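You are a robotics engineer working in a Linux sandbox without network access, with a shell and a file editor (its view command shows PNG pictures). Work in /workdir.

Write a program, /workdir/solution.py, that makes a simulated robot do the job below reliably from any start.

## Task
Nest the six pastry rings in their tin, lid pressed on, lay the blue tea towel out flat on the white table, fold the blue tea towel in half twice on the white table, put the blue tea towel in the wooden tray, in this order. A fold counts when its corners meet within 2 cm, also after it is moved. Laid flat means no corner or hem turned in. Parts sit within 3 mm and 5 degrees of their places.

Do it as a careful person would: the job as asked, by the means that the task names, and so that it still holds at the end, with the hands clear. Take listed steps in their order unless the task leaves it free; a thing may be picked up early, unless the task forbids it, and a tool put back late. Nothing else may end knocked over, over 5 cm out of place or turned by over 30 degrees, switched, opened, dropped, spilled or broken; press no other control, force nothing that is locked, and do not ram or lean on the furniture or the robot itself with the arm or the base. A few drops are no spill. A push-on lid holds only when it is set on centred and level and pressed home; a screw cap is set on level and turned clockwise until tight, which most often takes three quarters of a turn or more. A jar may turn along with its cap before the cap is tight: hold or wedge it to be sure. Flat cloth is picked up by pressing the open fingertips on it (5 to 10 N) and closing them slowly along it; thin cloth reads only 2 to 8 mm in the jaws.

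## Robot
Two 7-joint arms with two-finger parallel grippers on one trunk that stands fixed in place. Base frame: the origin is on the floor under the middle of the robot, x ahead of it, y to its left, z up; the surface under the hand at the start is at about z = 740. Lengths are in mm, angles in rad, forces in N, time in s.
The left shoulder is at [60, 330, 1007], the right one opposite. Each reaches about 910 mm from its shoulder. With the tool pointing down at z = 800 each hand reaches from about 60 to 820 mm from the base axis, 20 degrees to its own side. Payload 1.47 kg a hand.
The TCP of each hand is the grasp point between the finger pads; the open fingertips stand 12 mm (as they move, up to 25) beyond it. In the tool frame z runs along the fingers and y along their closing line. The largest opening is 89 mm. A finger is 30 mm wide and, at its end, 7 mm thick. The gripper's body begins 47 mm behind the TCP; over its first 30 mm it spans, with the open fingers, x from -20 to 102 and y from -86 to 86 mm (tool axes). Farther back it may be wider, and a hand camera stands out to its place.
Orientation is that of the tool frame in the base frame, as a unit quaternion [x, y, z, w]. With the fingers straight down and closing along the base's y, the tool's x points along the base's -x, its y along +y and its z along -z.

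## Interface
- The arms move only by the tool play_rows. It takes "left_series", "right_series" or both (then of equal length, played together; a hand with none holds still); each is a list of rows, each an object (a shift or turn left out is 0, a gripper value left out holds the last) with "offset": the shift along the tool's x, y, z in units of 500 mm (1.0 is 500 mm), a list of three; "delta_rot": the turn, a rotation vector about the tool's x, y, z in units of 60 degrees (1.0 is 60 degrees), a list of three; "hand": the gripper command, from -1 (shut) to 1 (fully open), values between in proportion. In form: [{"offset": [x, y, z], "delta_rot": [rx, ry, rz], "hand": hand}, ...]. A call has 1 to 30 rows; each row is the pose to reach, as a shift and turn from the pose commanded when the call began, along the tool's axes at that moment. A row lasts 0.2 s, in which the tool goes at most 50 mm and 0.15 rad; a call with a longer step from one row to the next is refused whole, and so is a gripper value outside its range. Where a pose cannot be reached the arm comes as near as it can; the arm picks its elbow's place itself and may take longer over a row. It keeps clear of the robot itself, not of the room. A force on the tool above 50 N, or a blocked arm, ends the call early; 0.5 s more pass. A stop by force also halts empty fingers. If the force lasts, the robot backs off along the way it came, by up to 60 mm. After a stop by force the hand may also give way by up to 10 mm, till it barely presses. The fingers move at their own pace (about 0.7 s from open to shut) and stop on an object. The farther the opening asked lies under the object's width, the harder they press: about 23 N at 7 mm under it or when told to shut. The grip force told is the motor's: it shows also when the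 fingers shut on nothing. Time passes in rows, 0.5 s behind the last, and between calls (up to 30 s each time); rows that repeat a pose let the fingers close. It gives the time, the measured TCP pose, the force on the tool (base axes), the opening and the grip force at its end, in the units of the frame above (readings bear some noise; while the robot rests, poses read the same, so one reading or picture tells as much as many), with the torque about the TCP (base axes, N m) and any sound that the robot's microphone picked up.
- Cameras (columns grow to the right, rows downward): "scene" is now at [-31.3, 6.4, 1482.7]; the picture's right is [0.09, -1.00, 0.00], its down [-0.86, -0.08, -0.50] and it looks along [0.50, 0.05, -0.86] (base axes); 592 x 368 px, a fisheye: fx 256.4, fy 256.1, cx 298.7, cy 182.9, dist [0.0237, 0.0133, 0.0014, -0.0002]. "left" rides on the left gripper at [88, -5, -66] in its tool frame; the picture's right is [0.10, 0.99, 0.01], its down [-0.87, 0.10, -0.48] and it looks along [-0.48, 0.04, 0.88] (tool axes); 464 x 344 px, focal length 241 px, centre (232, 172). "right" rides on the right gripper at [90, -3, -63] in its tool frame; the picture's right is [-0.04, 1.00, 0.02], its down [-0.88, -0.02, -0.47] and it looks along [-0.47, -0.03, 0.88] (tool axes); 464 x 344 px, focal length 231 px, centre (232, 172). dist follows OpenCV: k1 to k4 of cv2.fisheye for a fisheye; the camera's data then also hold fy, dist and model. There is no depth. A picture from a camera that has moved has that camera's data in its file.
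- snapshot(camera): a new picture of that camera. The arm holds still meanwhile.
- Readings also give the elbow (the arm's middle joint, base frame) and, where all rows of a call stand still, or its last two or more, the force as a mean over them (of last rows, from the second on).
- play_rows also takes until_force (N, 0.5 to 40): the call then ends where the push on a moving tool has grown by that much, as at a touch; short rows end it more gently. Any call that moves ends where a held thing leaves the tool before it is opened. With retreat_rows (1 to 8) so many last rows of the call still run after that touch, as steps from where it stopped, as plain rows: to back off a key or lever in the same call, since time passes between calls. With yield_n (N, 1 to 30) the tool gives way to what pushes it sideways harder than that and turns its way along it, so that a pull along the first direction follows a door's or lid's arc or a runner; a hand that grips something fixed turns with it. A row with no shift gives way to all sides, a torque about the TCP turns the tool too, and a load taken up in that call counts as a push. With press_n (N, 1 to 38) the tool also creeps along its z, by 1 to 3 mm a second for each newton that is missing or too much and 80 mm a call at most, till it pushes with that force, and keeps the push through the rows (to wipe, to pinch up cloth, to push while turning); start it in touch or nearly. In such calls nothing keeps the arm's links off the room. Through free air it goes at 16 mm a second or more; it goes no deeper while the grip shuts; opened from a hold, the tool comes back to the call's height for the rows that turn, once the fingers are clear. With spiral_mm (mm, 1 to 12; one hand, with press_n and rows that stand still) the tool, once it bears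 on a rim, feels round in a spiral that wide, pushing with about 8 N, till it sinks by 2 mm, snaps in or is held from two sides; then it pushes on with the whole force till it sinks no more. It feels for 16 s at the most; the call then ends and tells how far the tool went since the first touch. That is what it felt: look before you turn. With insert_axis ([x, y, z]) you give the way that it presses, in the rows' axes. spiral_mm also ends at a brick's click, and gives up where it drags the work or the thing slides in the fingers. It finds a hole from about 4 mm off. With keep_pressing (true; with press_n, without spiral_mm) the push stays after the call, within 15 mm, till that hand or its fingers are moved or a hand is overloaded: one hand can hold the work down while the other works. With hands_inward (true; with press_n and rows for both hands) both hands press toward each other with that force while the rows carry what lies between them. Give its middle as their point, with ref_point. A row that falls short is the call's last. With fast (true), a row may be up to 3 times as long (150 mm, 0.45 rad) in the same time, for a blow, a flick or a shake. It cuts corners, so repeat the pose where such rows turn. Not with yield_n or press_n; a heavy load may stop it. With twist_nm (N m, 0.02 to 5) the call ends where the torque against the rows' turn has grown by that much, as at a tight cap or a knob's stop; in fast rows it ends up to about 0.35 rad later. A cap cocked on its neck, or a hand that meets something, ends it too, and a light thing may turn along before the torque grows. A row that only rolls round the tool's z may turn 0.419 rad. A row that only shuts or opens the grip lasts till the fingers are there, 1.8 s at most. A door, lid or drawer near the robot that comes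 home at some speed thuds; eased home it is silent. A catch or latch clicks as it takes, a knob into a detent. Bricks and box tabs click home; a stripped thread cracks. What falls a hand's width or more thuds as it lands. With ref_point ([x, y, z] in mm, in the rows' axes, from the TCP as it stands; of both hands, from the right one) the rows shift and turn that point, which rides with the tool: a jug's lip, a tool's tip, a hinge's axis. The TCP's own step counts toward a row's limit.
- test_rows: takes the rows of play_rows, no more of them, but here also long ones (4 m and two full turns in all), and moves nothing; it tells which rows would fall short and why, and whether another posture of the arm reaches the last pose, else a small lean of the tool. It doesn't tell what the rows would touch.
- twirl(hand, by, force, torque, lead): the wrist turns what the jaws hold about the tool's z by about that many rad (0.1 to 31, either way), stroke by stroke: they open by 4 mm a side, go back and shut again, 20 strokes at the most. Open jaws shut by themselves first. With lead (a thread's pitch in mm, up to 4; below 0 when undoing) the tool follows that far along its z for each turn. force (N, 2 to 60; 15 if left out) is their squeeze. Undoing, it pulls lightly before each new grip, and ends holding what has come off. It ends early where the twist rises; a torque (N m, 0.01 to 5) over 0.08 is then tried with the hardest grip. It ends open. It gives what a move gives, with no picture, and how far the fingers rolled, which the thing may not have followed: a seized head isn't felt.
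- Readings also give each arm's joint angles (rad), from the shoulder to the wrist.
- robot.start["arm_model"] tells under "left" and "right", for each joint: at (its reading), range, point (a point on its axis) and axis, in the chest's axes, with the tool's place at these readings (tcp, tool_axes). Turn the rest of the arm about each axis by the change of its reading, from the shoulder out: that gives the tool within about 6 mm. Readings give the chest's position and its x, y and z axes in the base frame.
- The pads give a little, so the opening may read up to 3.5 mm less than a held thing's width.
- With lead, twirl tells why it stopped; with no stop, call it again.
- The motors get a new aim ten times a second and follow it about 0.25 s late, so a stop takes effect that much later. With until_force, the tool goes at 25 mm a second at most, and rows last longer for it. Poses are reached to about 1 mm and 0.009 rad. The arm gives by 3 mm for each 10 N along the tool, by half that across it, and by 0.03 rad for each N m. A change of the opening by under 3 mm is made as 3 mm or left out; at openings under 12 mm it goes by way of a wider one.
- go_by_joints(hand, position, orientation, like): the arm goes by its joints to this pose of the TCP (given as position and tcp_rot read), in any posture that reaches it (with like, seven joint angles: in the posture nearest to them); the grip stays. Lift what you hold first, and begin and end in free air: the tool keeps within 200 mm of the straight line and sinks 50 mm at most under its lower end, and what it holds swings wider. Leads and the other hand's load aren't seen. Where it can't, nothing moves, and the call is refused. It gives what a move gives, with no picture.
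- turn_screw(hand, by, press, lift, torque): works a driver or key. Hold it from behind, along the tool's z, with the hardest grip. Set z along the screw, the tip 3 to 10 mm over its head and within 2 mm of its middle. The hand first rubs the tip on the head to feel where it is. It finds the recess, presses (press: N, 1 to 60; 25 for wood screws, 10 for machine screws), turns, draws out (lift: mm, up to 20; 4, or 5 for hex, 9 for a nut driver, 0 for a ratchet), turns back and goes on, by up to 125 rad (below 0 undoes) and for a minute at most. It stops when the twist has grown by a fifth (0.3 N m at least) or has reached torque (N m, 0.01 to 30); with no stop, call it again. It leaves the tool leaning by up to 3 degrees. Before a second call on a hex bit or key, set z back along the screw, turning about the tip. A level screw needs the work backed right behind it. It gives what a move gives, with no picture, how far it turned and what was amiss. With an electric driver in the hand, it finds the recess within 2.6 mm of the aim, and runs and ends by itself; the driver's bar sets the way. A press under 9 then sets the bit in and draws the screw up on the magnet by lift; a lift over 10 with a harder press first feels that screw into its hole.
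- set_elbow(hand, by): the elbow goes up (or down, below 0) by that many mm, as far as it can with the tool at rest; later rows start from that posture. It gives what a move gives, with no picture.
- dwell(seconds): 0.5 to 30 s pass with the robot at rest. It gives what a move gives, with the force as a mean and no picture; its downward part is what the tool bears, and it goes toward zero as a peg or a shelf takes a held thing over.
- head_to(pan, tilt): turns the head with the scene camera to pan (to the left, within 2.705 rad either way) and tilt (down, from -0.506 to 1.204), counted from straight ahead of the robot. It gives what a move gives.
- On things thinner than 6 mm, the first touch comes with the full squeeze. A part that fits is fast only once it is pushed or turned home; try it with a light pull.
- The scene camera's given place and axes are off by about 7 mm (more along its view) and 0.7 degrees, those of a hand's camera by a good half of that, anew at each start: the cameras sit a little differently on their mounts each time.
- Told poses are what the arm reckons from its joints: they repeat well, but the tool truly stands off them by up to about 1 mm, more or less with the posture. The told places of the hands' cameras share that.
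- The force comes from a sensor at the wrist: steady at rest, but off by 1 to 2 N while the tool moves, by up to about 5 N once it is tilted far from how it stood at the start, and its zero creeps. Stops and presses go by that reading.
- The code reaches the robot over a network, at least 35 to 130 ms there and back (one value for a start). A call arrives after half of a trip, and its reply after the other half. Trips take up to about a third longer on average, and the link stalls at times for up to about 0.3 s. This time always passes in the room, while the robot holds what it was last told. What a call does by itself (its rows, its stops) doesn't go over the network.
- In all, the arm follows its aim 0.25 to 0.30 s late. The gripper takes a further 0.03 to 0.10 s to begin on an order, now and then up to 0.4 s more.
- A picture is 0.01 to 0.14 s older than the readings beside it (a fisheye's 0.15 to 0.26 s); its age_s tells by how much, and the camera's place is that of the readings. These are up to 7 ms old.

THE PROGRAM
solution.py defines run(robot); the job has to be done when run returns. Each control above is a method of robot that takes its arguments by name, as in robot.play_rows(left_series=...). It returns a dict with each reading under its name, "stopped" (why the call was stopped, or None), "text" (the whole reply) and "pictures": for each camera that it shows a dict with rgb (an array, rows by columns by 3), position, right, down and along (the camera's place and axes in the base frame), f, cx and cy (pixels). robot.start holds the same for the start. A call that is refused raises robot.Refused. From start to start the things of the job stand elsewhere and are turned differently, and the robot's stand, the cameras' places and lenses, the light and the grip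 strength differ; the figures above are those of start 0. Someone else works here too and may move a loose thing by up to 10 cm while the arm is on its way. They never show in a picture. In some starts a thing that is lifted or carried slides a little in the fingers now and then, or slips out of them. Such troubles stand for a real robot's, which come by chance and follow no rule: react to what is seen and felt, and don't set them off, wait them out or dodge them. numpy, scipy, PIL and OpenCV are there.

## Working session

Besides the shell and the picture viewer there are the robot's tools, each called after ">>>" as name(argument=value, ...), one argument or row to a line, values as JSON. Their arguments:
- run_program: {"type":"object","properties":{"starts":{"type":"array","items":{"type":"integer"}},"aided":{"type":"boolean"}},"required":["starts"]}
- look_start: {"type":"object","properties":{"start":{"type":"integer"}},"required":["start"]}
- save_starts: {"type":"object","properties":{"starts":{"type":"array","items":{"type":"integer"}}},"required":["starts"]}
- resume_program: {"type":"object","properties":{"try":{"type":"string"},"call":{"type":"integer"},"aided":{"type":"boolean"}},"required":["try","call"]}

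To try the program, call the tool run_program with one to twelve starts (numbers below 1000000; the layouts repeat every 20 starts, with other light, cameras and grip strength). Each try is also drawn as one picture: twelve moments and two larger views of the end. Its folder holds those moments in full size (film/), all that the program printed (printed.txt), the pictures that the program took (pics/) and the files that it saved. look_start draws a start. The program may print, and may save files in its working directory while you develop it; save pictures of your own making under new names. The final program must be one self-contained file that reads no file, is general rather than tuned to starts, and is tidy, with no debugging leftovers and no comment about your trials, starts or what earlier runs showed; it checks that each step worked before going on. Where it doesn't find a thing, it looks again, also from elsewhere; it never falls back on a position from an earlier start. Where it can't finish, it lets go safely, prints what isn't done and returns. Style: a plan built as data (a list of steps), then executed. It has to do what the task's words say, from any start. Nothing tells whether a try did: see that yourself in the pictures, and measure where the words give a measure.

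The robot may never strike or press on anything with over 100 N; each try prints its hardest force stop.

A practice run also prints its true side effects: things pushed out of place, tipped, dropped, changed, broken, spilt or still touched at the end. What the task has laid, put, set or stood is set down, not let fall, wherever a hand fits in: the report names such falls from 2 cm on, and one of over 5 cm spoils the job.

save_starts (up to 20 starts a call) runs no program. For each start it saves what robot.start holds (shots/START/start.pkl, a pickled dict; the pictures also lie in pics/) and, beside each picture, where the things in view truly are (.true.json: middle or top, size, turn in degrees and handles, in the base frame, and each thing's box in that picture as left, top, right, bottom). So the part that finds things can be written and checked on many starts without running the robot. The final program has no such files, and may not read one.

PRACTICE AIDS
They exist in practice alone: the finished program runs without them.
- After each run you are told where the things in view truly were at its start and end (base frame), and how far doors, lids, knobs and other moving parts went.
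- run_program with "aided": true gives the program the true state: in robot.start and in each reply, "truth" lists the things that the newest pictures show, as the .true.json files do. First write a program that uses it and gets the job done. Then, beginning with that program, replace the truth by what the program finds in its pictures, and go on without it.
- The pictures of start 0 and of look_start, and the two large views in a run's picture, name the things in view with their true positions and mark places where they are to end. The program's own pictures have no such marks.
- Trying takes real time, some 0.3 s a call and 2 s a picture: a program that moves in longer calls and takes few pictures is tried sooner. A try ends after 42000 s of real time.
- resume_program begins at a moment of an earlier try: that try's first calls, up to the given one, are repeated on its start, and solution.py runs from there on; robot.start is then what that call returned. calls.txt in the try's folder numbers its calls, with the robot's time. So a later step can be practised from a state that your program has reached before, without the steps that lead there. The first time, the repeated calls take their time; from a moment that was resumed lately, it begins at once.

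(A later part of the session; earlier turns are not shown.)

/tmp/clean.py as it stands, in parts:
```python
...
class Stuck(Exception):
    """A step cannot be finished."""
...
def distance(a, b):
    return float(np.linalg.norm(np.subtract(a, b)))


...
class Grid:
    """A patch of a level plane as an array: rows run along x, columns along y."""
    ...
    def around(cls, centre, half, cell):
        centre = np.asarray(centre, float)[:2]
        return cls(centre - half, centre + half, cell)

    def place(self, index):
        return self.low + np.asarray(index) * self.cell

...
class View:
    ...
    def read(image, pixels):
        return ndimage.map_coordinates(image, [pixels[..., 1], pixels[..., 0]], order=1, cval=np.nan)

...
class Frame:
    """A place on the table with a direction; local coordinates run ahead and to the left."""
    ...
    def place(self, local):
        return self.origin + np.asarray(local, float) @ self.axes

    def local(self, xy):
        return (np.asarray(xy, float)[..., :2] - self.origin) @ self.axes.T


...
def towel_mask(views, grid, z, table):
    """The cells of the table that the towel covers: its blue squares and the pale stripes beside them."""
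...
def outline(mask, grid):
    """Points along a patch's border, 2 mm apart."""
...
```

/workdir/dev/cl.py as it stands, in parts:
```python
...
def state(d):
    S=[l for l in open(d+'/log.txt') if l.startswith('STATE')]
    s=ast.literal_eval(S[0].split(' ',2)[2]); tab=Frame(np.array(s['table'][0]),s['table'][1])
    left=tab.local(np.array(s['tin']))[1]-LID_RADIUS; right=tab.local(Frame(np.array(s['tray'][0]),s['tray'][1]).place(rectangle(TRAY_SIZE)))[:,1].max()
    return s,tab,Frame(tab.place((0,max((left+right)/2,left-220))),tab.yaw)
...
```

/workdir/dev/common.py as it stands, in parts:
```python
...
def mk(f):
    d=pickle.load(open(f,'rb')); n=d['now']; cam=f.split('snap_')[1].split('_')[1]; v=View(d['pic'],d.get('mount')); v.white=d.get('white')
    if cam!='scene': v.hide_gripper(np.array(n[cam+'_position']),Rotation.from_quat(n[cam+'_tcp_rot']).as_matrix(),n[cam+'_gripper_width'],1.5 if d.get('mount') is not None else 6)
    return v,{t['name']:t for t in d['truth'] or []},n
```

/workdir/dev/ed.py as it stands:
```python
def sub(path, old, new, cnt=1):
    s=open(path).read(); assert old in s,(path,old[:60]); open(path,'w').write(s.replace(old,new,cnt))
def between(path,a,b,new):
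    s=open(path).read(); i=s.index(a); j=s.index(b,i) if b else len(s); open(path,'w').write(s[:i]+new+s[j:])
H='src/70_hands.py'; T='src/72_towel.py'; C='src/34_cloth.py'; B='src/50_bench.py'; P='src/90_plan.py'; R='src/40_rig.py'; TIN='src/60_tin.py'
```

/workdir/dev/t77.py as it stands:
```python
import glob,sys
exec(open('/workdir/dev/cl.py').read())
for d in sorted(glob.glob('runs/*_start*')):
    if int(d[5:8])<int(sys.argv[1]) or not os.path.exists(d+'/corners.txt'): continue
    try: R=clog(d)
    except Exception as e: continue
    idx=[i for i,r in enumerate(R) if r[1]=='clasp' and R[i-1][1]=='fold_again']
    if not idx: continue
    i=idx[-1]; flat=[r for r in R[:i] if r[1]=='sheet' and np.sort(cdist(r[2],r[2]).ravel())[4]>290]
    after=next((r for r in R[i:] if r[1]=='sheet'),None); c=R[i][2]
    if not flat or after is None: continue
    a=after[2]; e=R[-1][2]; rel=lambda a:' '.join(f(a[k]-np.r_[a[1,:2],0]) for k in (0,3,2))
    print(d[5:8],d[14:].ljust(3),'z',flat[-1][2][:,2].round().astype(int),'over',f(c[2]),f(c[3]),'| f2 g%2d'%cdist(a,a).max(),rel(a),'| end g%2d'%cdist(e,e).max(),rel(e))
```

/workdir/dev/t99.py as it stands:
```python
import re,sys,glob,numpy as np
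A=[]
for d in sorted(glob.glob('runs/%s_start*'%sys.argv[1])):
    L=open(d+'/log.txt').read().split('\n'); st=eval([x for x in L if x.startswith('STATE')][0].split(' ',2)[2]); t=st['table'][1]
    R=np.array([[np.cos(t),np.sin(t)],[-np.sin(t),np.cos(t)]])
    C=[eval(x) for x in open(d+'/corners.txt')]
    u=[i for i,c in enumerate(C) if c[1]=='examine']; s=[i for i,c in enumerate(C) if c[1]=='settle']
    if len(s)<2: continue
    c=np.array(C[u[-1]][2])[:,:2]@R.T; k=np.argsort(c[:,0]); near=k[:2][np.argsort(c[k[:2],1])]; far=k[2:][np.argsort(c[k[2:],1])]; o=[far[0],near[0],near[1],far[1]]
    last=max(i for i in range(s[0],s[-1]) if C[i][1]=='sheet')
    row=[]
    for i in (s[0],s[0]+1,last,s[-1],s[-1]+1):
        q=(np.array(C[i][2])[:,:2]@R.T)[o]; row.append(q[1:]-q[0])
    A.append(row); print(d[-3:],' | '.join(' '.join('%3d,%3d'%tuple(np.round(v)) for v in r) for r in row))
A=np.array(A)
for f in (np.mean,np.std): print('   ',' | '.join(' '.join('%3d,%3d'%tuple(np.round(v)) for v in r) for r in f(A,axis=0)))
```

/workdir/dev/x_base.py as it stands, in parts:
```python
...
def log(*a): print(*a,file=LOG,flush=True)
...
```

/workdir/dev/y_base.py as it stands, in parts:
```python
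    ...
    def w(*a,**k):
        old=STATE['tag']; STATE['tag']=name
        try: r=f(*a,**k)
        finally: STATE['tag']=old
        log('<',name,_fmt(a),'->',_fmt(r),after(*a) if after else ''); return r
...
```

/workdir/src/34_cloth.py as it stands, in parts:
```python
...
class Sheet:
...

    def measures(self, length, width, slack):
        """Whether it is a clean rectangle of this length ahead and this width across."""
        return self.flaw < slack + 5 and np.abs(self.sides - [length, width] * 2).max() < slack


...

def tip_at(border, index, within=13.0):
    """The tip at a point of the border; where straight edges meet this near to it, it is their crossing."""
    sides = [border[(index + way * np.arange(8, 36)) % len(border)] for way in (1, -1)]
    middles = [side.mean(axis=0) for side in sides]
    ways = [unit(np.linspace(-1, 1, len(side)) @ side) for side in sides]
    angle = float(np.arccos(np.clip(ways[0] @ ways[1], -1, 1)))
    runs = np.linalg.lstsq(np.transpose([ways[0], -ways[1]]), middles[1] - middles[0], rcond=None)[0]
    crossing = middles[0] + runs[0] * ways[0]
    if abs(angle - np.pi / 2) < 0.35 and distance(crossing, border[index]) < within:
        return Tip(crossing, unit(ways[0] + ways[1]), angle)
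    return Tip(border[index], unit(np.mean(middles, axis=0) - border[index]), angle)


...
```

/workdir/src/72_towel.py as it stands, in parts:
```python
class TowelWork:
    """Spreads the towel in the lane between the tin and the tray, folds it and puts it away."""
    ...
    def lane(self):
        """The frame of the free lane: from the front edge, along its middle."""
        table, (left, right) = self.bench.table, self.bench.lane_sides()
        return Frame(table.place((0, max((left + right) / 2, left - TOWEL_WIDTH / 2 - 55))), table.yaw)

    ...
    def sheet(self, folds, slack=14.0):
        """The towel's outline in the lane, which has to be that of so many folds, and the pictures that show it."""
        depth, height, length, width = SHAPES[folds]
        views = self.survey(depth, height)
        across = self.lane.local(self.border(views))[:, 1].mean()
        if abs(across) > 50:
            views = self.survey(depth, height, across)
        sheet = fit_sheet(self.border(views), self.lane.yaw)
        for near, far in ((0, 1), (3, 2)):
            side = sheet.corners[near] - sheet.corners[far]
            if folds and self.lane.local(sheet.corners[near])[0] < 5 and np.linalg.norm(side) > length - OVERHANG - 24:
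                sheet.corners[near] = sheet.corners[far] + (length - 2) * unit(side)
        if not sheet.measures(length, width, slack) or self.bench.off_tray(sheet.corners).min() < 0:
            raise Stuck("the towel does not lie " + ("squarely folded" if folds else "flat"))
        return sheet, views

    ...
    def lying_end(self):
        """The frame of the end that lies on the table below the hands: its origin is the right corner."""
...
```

View /workdir/view/a.png

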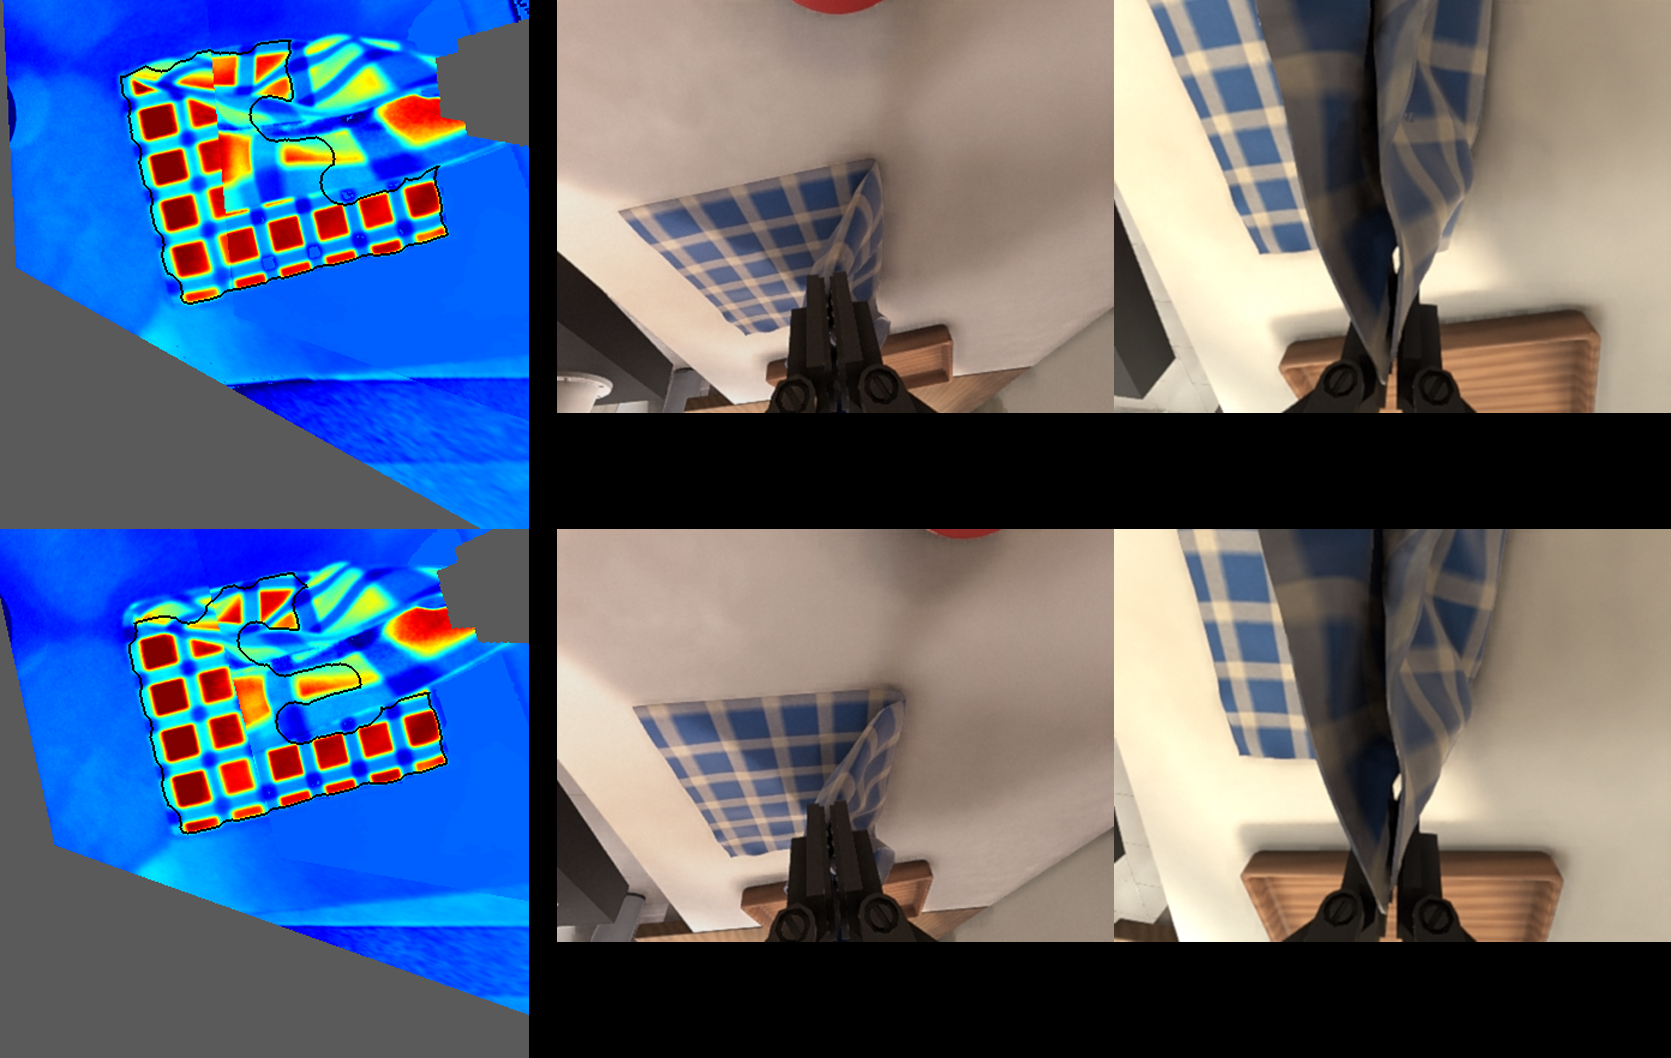

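```bash
cd /workdir && cat > dev/u5.py <<'E'
exec(open('/workdir/dev/cl.py').read())
def old(border,lane):
    depth, across = lane.local(border).T
    middle = np.abs(across) < 70
    end = middle & (depth < depth[middle].min(initial=200) + 50)
    slope, offset = np.polyfit(across[end], depth[end], 1)
    edge = Frame(lane.place((offset, 0)), lane.yaw - slope)
    ahead, aside = edge.local(border).T
    side = (np.abs(ahead - 35) < 20) & (aside < 0)
    return Frame(edge.place((0, np.median(aside[side]))), edge.yaw)
def first_met(along, across, lines):
    return np.where(np.abs(across - lines[:, None]) < 1.5, along, np.inf).min(axis=1)
def new(border,lane):
    lines=np.arange(-70,71,2); depths=first_met(*lane.local(border).T,lines)
    if depths.max()>250: print('far',depths.max()); return old(border,lane)
    slope, offset = np.polyfit(lines, depths, 1)
    edge = Frame(lane.place((offset, 0)), lane.yaw - slope)
    return Frame(edge.place((0, np.median(first_met(*edge.local(border).T[::-1],np.arange(15,55,2))))), edge.yaw)
R=[]
for d in sorted(glob.glob('runs/*_start*')):
    if int(d[5:8])<100 or not os.path.exists(d+'/log.txt'): continue
    try: s,tab,lane=state(d)
    except Exception: continue
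    for f in sorted(glob.glob(d+'/snap_*_left_lying_end.pkl')):
        n=int(f.split('snap_')[1][:3]); g=d+'/snap_%03d_right_lying_end.pkl'%(n+1)
        (a,t,_),(b,_,_)=mk(f),mk(g)
        if 'blue tea towel' not in t: continue
        c=np.array(t['blue tea towel']['own_corners']); c=c[np.argsort(c[:,2])[:2],:2].mean(0)
        grid=Grid.around(lane.place((100,0)),220,1.0)
        try:
            border=outline(towel_mask([a,b],grid,s['z']+3,tab),grid); o,w=old(border,lane),new(border,lane)
        except Exception as e: print(d,n,e); continue
        r=[*o.local(c),*w.local(c),np.degrees(w.yaw-o.yaw)]; R.append(r)
        if distance(o.origin,w.origin)>2.5 or np.abs(r).max()>12: print(d[5:],n,np.round(r,1))
R=np.array(R); print(len(R),np.median(R,0).round(1),R.std(0).round(1))
E
time python dev/u5.py
```

```text
100_start100 82 [19.3  0.8 18.6  0.9  0.4]
100_start108 79 [25.2 -0.4 24.   2.2  0.6]
100_start109 153 [ 0.2  7.7  5.  -2.5 -6.7]
100_start109 155 [ 28.4 -33.1   5.1  35.   12.7]
100_start113 86 [14.9  1.1 14.8  1.1  0.1]
100_start115 133 [13.4 -0.2 13.5  0.2  0. ]
100_start115 135 [12.8  0.  12.9 -0.  -0. ]
102_start118 81 [11.  19.  11.1 19.9  0. ]
102_start118 83 [14.6 19.  14.4 20.6  0.2]
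102_start122 77 [19.4  1.7 19.6  1.7 -0. ]
102_start123 94 [16.6 -1.6 15.9 -1.5  0.4]
102_start124 124 [ 40.  -26.   39.3 -12.2   0.3]
102_start125 78 [ 34.7 -18.6  32.5  -5.5   0.8]
102_start125 80 [ 4.9  2.6 -2.6  4.8  3.4]
102_start126 109 [20.2 -1.  20.9 -0.9 -0.2]
102_start126 111 [14.8  1.  14.6  1.5  0.1]
102_start127 140 [38.  -8.  36.7 -3.8  0.6]
102_start128 80 [26.1  1.2 26.   2.3  0.1]
108_start130 120 [26.7  6.6 26.5  6.9  0.2]
108_start135 120 [35.3 -8.4 35.  -5.1  0.2]
108_start135 122 [13.9  1.2 14.   1.2 -0. ]
108_start137 75 [38.3 -4.5 40.9 -0.9 -1.8]
108_start140 94 [22.  -9.6 22.7 -7.2 -0.8]
109_start141 19 [ 40.9 -20.6  39.7 -16.    0.6]
110_start142 117 [30.5 -8.6 30.1 -7.3  0.3]
110_start145 75 [-38.4  15.8 -37.1  17.5  -0.3]
110_start149 91 [31.6  6.6 31.  17.8  0.3]
110_start154 107 [22.8 -3.7 22.7 -2.7  0.1]
110_start161 95 [21.8 -1.3 21.5 -1.2  0.3]
111_start171 74 [  1.7 -15.    1.7   3.7   0. ]
111_start171 76 [ 1.9 -7.8  2.1  3.5 -0.1]
133_start309 127 [12.   1.3 12.2  1.5 -0.1]
133_start309 129 [12.5  1.9 12.7  2.2 -0.1]
140_start235 171 [ -3.6 -24.8  -3.5   2.    0. ]
140_start235 173 [ -4.2 -63.4  -4.2   1.3   0. ]
140_start323 137 [12.4  9.4 12.4  9.8  0. ]
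140_start323 139 [13.   6.9 12.8  7.2  0.1]
172 [6.  1.7 6.1 2.1 0. ] [9.6 7.6 9.3 4.7 1.1]
real	0m16.118s
user	0m14.181s
sys	0m1.783s
```

```bash
cd /workdir && python - <<'E'
exec(open('dev/ed.py').read())
sub('src/72_towel.py','''        depth, across = lane.local(border).T
        middle = np.abs(across) < 70
        end = middle & (depth < depth[middle].min(initial=200) + 50)
        if end.sum() < 50:
            raise Stuck("the towel's end did not come to lie on the table")
        slope, offset = np.polyfit(across[end], depth[end], 1)
        edge = Frame(lane.place((offset, 0)), lane.yaw - slope)
        ahead, aside = edge.local(border).T
        side = (np.abs(ahead - 35) < 20) & (aside < 0)
        if not side.any():
            raise Stuck("the towel's end does not lie open")
        return Frame(edge.place((0, np.median(aside[side]))), edge.yaw)
''','''        lines = np.arange(-70, 71, 2)
        depths = first_crossings(*lane.local(border).T, lines)
        end = depths < depths.min(initial=200) + 50
        if end.sum() < 50:
            raise Stuck("the towel's end did not come to lie on the table")
        slope, offset = np.polyfit(lines[end], depths[end], 1)
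        edge = Frame(lane.place((offset, 0)), lane.yaw - slope)
        ahead, aside = edge.local(border).T
        corner = np.median(first_crossings(aside, ahead, np.arange(15, 55, 2)))
        if corner > 0:
            raise Stuck("the towel's end does not lie open")
        return Frame(edge.place((0, corner)), edge.yaw)
''')
sub('src/34_cloth.py','''def tip_at(border, index, within=13.0):''','''def first_crossings(along, across, lines):
    """How far along each of these lines a border's points are first met."""
    return np.where(np.abs(across - lines[:, None]) < 1.5, along, np.inf).min(axis=1)


def tip_at(border, index, within=13.0):''')
sub('src/34_cloth.py','''    def measures(self, length, width, slack):
        """Whether it is a clean rectangle of this length ahead and this width across."""
        return self.flaw < slack + 5 and np.abs(self.sides - [length, width] * 2).max() < slack
''','''    def measures(self, length, width, slack, shrink=0.0):
        """Whether it is a clean rectangle of this length ahead and this width across; its sides may have shrunk."""
        excess = self.sides - [length, width] * 2
        return self.flaw < slack + 5 and excess.max() < slack and excess.min() > -slack - shrink
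''')
sub('src/72_towel.py','sheet.measures(length, width, slack) or','sheet.measures(length, width, slack, 6 * folds) or')
E
cat > dev/u6.py <<'E'
exec(open('/workdir/dev/cl.py').read())
class B: pass
R=[]
for d in sorted(glob.glob('runs/140_start*')):
    s,tab,lane=state(d)
    for f in sorted(glob.glob(d+'/snap_*_left_lying_end.pkl')):
        n=int(f.split('snap_')[1][:3]); g=d+'/snap_%03d_right_lying_end.pkl'%(n+1)
        (a,t,_),(b,_,_)=mk(f),mk(g); c=np.array(t['blue tea towel']['own_corners']); c=c[np.argsort(c[:,2])[:2],:2].mean(0)
        be=B(); be.rig=B(); be.rig.look=dict(left=a,right=b).get; be.z=s['z']; be.table=tab; w=TowelWork(be); w.lane=lane
        print(d[-3:],n,w.lying_end().local(c).round(1),end=' | ')
E
python dev/u6.py; echo; python dev/t99.py 140; python dev/t77.py 140
```

```text
224 90 [7.3 2.4] | 224 92 [6.4 1.9] | 229 92 [8.  1.8] | 229 94 [6.7 2.5] | 233 103 [2.7 1.4] | 233 105 [2.8 1.4] | 235 86 [-1.7  1.2] | 235 88 [-4.9  2.2] | 235 171 [-3.5  2. ] | 235 173 [-4.2  1.3] | 235 267 [-4.3  3. ] | 235 269 [-3.9  3.1] | 316 89 [5.7 2.2] | 316 91 [5.5 2.2] | 317 81 [6.2 3.7] | 317 83 [6.8 4.1] | 318 103 [5.3 2.1] | 318 105 [5.4 2.6] | 319 92 [-0.1  1.4] | 319 94 [-0.3  1.7] | 320 96 [2.4 3.3] | 320 98 [5.2 2.7] | 321 86 [ 3.4 -0.3] | 321 88 [2.6 1.4] | 322 93 [4.3 3.9] | 322 95 [4.2 3.3] | 323 137 [12.4  9.8] | 323 139 [12.8  7.2] | 
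224   5, -2  -1, -1  -3, -3 |   5, -2  -1, -1  -3, -4 |   4, -2  -2, -5  -5, -3 |   1, -2   5, -5  -1, -3 |   1, -2   5, -5  -1, -4
229  -2, -1   2,  6  -5,  0 |  -2, -1   2,  6  -5,  0 |   2, -1   4,  7  -3,  2 |  -1, -1  10,  3  -1,  1 |   0, -1  10,  3   0,  1
233   4, -3  -3,  1  -5, -2 |   5, -3  -2,  0  -4, -2 |   4, -4  -3, -4  -6, -4 |   1, -3   1, -3  -4, -2 |   1, -3   1, -4  -4, -2
235   8, -4   6,  0   3,  2 |   8, -4   6,  0   3,  2 |  -1,  1  -5,328  -6,327 |   3, -3   1, -2   0, -3 |   2, -2   1, -2  -1, -3
316   9, -5   1,  4   0,  6 |   9, -5   1,  4   0,  6 |   9, -4  -1,  2  -3,  3 |   3, -3   6,  4   1,  3 |   3, -3   7,  3   1,  3
317  11, -6   5, -1   5, -2 |  10, -7   3, -5   2, -6 |  10, -6   2, -5   3, -3 |   8, -7   9, -6   4, -4 |   8, -8   8, -8   3, -7
318  11, -9   4, -5   3, -4 |  11, -9   4, -5   2, -4 |  13, -8   2, -8   2, -4 |   8, -7   8, -7   2, -4 |   8, -7   8, -7   2, -4
319   3, -1   1,  6  -4,  3 |   3, -1   1,  6  -4,  3 |   4, -2   2,  4  -5,  4 |   1, -2   4,  5  -4,  2 |   1, -2   4,  5  -5,  1
320   1, -2  -7,  3  -5, -3 |   1, -2  -7,  3  -5, -3 |   2, -2  -9,  0  -7, -4 |   3, -3  -3, -4  -3, -6 |   3, -3  -3, -4  -3, -6
321   0, -3  -7,  9 -12, -1 |   0, -3  -7,  9 -12, -1 |  -4, -5  -6,  9 -10,  1 |  -2, -2   6,  3  -7,  0 |  -2, -2   6,  3  -7,  0
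322   3, -2   0,  5  -3,  3 |   3, -1  -1,  5  -5,  3 |   4, -3  -1,  5  -4,  2 |  -2, -2   7, -3  -2,  0 |  -2, -2   7, -3  -2,  0
323  14,-12   0, -6   4,-10 |  14,-12   0, -6   4,-10 |  10,-12   2, -1  15, -4 |  11,-11  11, -4  13, -7 |  11,-11  10, -7  13, -9
      6, -4   0,  2  -2, -1 |   6, -4   0,  1  -2, -2 |   5, -4  -1, 28  -2, 26 |   3, -4   5, -2   0, -2 |   3, -4   5, -2   0, -2
      5,  3   4,  4   5,  4 |   5,  3   4,  5   4,  4 |   5,  3   4, 91   6, 91 |   4,  3   4,  4   5,  3 |   4,  3   4,  4   5,  4
140 224 z [0 0 0 0] over (-24,151|-7) (-23,156|-6) | f2 g10 (5,-2|0) (0,-5|8) (-3,-3|7) | end g10 (-1,-1|6) (-6,-4|14) (-4,1|13)
140 229 z [ 1 14  9  1] over (-17,156|-12) (-20,149|-2) | f2 g11 (-1,-1|1) (5,7|6) (-2,2|4) | end g10 (-1,0|7) (2,-9|13) (0,1|11)
140 233 z [0 0 0 0] over (-26,154|-11) (-25,155|-9) | f2 g10 (5,-3|0) (-2,-3|6) (-5,-3|4) | end g 9 (-2,-2|6) (-7,-2|14) (-4,3|12)
140 235 z [1 1 4 1] over (-26,151|-9) (-25,152|-7) | f2 g 8 (3,-2|1) (0,-3|9) (-2,-2|7) | end g 8 (3,-2|1) (0,-3|9) (-2,-2|7)
140 316 z [1 1 6 1] over (-16,151|-15) (-19,155|-9) | f2 g14 (10,-5|2) (0,2|7) (-2,4|3) | end g 5 (-2,-5|7) (-1,-4|12) (1,-1|10)
140 317 z [1 1 1 5] over (-27,151|-10) (-27,154|-6) | f2 g14 (11,-6|3) (3,-5|14) (4,-3|12) | end g13 (-6,-9|8) (-7,-7|16) (-6,-5|15)
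140 318 z [3 1 1 1] over (-23,154|-11) (-23,155|-8) | f2 g15 (13,-7|1) (2,-7|9) (2,-3|5) | end g11 (-5,-10|7) (-9,-4|12) (-6,0|9)
140 319 z [1 1 1 6] over (-26,152|-3) (-26,153|-1) | f2 g15 (3,-2|1) (1,4|15) (-5,4|5) | end g13 (-2,-3|7) (5,-4|19) (5,3|12)
140 320 z [1 9 5 1] over (-15,157|-15) (-16,154|-13) | f2 g12 (2,-2|1) (-10,0|3) (-8,-5|1) | end g14 (-1,-4|7) (-10,7|8) (-8,4|7)
140 321 z [5 5 0 0] over (-22,158|-12) (-18,146|-5) | f2 g15 (-5,-5|0) (-6,9|6) (-10,1|2) | end g11 (-2,4|6) (1,-5|13) (0,6|13)
140 322 z [0 4 2 0] over (-13,152|-16) (-22,155|-6) | f2 g11 (3,-2|0) (-2,5|7) (-5,3|2) | end g10 (-2,1|6) (-4,-5|14) (-2,3|9)
140 323 z [1 1 8 7] over (-18,150|-14) (-26,158|-4) | f2 g23 (11,-11|4) (4,0|24) (15,-3|10) | end g16 (-9,-13|8) (-9,-7|19) (-9,-11|16)
```

```bash
cd /workdir && grep -n "STUCK" runs/140_start*/log.txt | grep -v start235 | cut -c1-150; for s in 224 323; do n=$(grep -n "STUCK a part did not go" runs/140_start$s/log.txt | cut -d: -f1); sed -n $((n-28)),$((n+1))p runs/140_start$s/log.txt | cut -c1-330; echo; done
```

```text
runs/140_start224/log.txt:153:STUCK a part did not go into its place
runs/140_start233/log.txt:62:STUCK a part did not arrive in the grip
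runs/140_start233/log.txt:241:STUCK a part did not arrive in the grip
runs/140_start318/log.txt:218:STUCK a part did not arrive in the grip
runs/140_start323/log.txt:148:STUCK a part did not go into its place
runs/140_start323/log.txt:417:STUCK the corners of the towel's end do not lie open
runs/140_start323/log.txt:429:STUCK the towel does not lie flat
runs/140_start323/log.txt:651:STUCK the towel does not lie flat
runs/140_start323/log.txt:664:STUCK the towel does not lie flat
  #86 play 9  t=126 real 3.0    ('r', [476.2, -25.2, 821.4], [-0.4, -0.2, -0.3], 36.0)
  #87 play 12 {'until_force': 3} t=129 real 3.7 stopped in row 12 (right hand): the force on the tool changed by as much as was asked; the commanded pose   ('r', [476.6, -25.5, 777.3], [-0.3, 0.3, 0.0], 36.0)
  #88 play 1  t=131 real 1.2    ('r', [476.5, -24.8, 777.4], [0.1, 0.3, -0.3], 49.2)
  #89 play 2  t=132 real 0.7    ('r', [475.7, -24.3, 837.6], [-0.4, 0.3, -0.3], 49.2)
< land (., right, Part([476.2, -25.2] r18 1.29)) -> None 
< set_down (., right, Part([476.2, -25.2] r18 1.29)) -> None 
  #90 play 15  t=135 real 2.2    ('r', [246.4, -476.8, 1081.7], [0.2, 0.0, -0.3], 88.8)
  #91 play 15  t=139 real 2.6    ('l', [475.3, 9.5, 848.1], [0.0, 0.4, 0.3], 88.8)
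  #92 snap 30 left
< inspect (., Part([476.2, -25.2] r18 1.29)) -> (Part([476.4, -27.6] r18 1.36), left) 
  #93 play 4  t=141 real 1.0    ('l', [476.0, -27.3, 803.6], [0.2, 0.2, 0.2], 48.8)
  #94 play 5 {'until_force': 6} t=143 real 1.0    ('l', [475.8, -27.0, 779.1], [0.2, 0.1, 0.0], 48.8)
  #95 play 1  t=144 real 1.4    ('l', [475.7, -27.0, 779.2], [-0.2, 0.1, 0.2], 36.0)
  #96 play 3  t=145 real 1.4    ('l', [476.9, -26.9, 824.6], [0.1, 0.2, 0.1], 36.0)
< pick (., left, Part([476.4, -27.6] r18 1.36), [476.4, -27.6, 778.2, 1.6, 0.0, 0.0]) -> None 
  #97 play 15  t=149 real 4.2    ('l', [589.3, 316.1, 823.6], [0.0, 0.2, 0.1], 36.0)
  #98 snap 31 left
< fetch (., 18.10) -> Part([589.3, 316.1] r18 1.36) (Part([588.5, 265.8] r34 1.95), [-0.3, 1.0])TRUE tin [589. 267.] medium [-1  1  0]/0 large p[-2  0  0]/0 largest[-1  0  0]/0
< fetch (., 18.10) -> Part([589.3, 316.1] r18 1.36) (Part([588.5, 265.8] r34 1.95), [-0.3, 1.0])TRUE tin [589. 267.] medium [-1  1  0]/0 large p[-2  0  0]/0 largest[-1  0  0]/0
  #99 play 2  t=150 real 1.2    ('l', [588.8, 268.2, 823.9], [-0.2, 0.6, -0.3], 36.0)
  #100 play 11 {'until_force': 4} t=152 real 2.5 stopped in row 7 (left hand): the force on the tool changed by as much as was asked; the commanded pose n   ('l', [587.7, 266.1, 811.8], [-0.1, 0.2, 0.0], 36.0)
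  #101 play 1  t=153 real 1.2    ('l', [588.7, 266.5, 824.0], [-0.1, 0.0, -0.2], 36.0)
  #102 play 9  t=155 real 2.9    ('l', [479.4, 64.2, 823.6], [-0.1, 0.3, 0.0], 36.0)
  #103 play 12 {'until_force': 3} t=159 real 3.5 stopped in row 12 (left hand): the force on the tool changed by as much as was asked; the commanded pose    ('l', [479.9, 65.4, 779.7], [-0.1, 0.3, 0.0], 36.0)
  #104 play 1  t=160 real 0.8    ('l', [479.9, 65.3, 779.8], [-0.1, 0.4, 0.2], 49.2)
  #105 play 2  t=161 real 0.7    ('l', [479.4, 65.3, 840.5], [-0.2, 0.5, -0.1], 49.2)
< land (., left, Part([479.4, 64.2] r18 1.36)) -> None 
< set_down (., left, Part([479.4, 64.2] r18 1.36)) -> None 
STUCK a part did not go into its place
STEP nest the small ring call 105 min 3

< set_down (., right, Part([405.3, -170.2] r26 1.34)) -> None 
  #81 play 12  t=142 real 2.1    ('r', [247.4, -480.5, 1078.3], [-0.2, 0.0, 0.0], 88.8)
  #82 set_ 0 {'hand': 'right', 'by': 200} t=143 real 0.5  REACH ow: [-114.9, -274.1, 1241.1]
right hand out of reach, approached as far as the arm can: row 1
chest position: [0.1, -0.2, 1006.9]
chest axes: [[1.0, 0.0, 0.0], [0.0, 1.0, 0.0], [0.0, 0.0, 1.0]]
head pan, tilt: [-0.002, 0.902]  ('r', [247.2, -480.4, 1078.1], [-0.2, -0.2, 0.0], 88.8)
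  #83 play 17  t=147 real 2.3    ('l', [403.5, -135.5, 849.8], [0.1, 0.0, 0.4], 88.8)
  #84 snap 26 left
< inspect (., Part([405.3, -170.2] r26 1.34)) -> (Part([405.3, -171.4] r26 1.25), left) 
  #85 play 4  t=149 real 1.0    ('l', [404.4, -171.1, 804.0], [-0.2, 0.3, -0.1], 64.0)
  #86 play 5 {'until_force': 6} t=150 real 0.9    ('l', [403.7, -171.5, 779.6], [-0.3, -0.2, 0.0], 64.0)
  #87 play 1  t=152 real 1.4    ('l', [403.8, -171.3, 779.4], [-0.3, -0.1, -0.1], 50.8)
  #88 play 3  t=153 real 1.2    ('l', [403.6, -171.5, 824.3], [-0.4, -0.1, -0.1], 50.8)
< pick (., left, Part([405.3, -171.4] r26 1.25), [405.3, -171.4, 779.7, 1.6, 0.0, 0.0]) -> None 
  #89 play 15  t=157 real 3.7    ('l', [525.3, 215.3, 824.2], [-0.2, -0.1, -0.1], 50.8)
  #90 snap 27 left
< fetch (., 25.70) -> Part([525.3, 215.3] r26 1.25) (Part([527.0, 165.8] r34 1.85), [-0.2, -0.3])TRUE tin [527. 166.] largest[-1 -1  0]/0
< fetch (., 25.70) -> Part([525.3, 215.3] r26 1.25) (Part([527.0, 165.8] r34 1.85), [-0.2, -0.3])TRUE tin [527. 166.] largest[-1 -1  0]/0
  #91 play 3  t=158 real 1.2    ('l', [525.9, 165.1, 824.2], [-0.2, -0.1, -0.2], 50.8)
  #92 play 10 {'until_force': 4} t=160 real 1.3 stopped in row 4 (left hand): the force on the tool changed by as much as was asked; the commanded pose n   ('l', [526.7, 165.4, 819.2], [0.0, 0.0, 0.0], 50.8)
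  #93 play 1  t=161 real 0.8    ('l', [526.8, 165.5, 825.0], [-0.2, -0.2, -0.2], 50.8)
  #94 play 5  t=162 real 1.5    ('l', [524.8, 60.2, 825.1], [-0.4, 0.1, -0.1], 50.8)
  #95 play 12 {'until_force': 3} t=165 real 4.9 stopped in row 12 (left hand): the force on the tool changed by as much as was asked; the commanded pose    ('l', [524.9, 59.9, 786.4], [0.0, 0.0, -0.1], 50.8)
  #96 play 1  t=166 real 1.0    ('l', [525.1, 60.0, 786.5], [-0.1, -0.2, 0.0], 64.0)
  #97 play 2  t=168 real 0.6    ('l', [524.4, 60.0, 847.4], [-0.2, 0.2, -0.4], 64.0)
< land (., left, Part([524.8, 60.2] r26 1.25)) -> None 
< set_down (., left, Part([524.8, 60.2] r26 1.25)) -> None 
STUCK a part did not go into its place
STEP nest the large ring call 97 min 3
```

```bash
cd /workdir && ls runs/139_start224 runs/139_start224/film | head -40; sed -n 132,175p runs/139_start224/calls.txt | cut -c1-160; wc -l runs/139_start224/calls.txt; grep -l "above 50\|over 50\|too high\|overload" runs/1*/log.txt; grep -h "stopped in" runs/1[0-4]*/log.txt | sed 's/.*stopped in row [0-9]* //' | cut -c1-60 | sort | uniq -c | sort -rn | head
```

```text
runs/139_start224:
calls.txt
film
film.png
pics
printed.txt
solution.py

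runs/139_start224/film:
00_0s.png
01_27s.png
02_71s.png
03_106s.png
04_154s.png
05_220s.png
06_265s.png
07_345s.png
08_487s.png
09_599s.png
10_701s.png
11_752s.png
132 197.3 s play_rows
133 199.1 s play_rows
134 200.7 s play_rows
135 201.9 s play_rows
136 206.7 s play_rows
137 206.8 s snapshot
138 207.8 s play_rows
139 209.9 s play_rows
140 212.2 s play_rows
141 214.4 s play_rows
142 215.8 s play_rows
143 216.8 s play_rows
144 220.1 s play_rows
145 221.2 s set_elbow
146 221.3 s snapshot
147 225.4 s play_rows
148 225.5 s snapshot
149 228.1 s play_rows
150 228.2 s snapshot
151 230.2 s play_rows
152 231.3 s set_elbow
153 235.1 s play_rows
154 236.1 s play_rows
155 242.8 s play_rows
156 245.1 s play_rows
157 246.0 s play_rows
158 246.1 s snapshot
159 251.6 s play_rows
160 254.1 s play_rows
161 254.3 s snapshot
162 256.9 s play_rows
163 257.0 s snapshot
164 258.9 s play_rows
165 260.5 s set_elbow
166 264.4 s play_rows
167 265.2 s play_rows
168 269.0 s play_rows
169 272.8 s play_rows
170 278.2 s play_rows
171 278.3 s snapshot
172 280.8 s play_rows
173 282.1 s play_rows
174 284.3 s play_rows
175 287.1 s play_rows
414 runs/139_start224/calls.txt
    383 (left hand): the force on the tool changed by as much as was
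    240 (right hand): the force on the tool changed by as much as wa
     31 (left hand): the held thing left the tool; the commanded pos
     16 (right hand): the held thing left the tool; the commanded po
      6 (right hand): the force on the tool passed its limit at 50 N
      1 (right hand): the held thing left the tool; th   ('r', [564.
      1 (right hand): the held thing left the tool; th   ('r', [430.
      1 (right hand): the held thing left the tool; th   ('r', [418.
      1 (right hand): the held thing left the tool; th   ('r', [395.
      1 (right hand): the held thing left the tool; th   ('l', [603.
```

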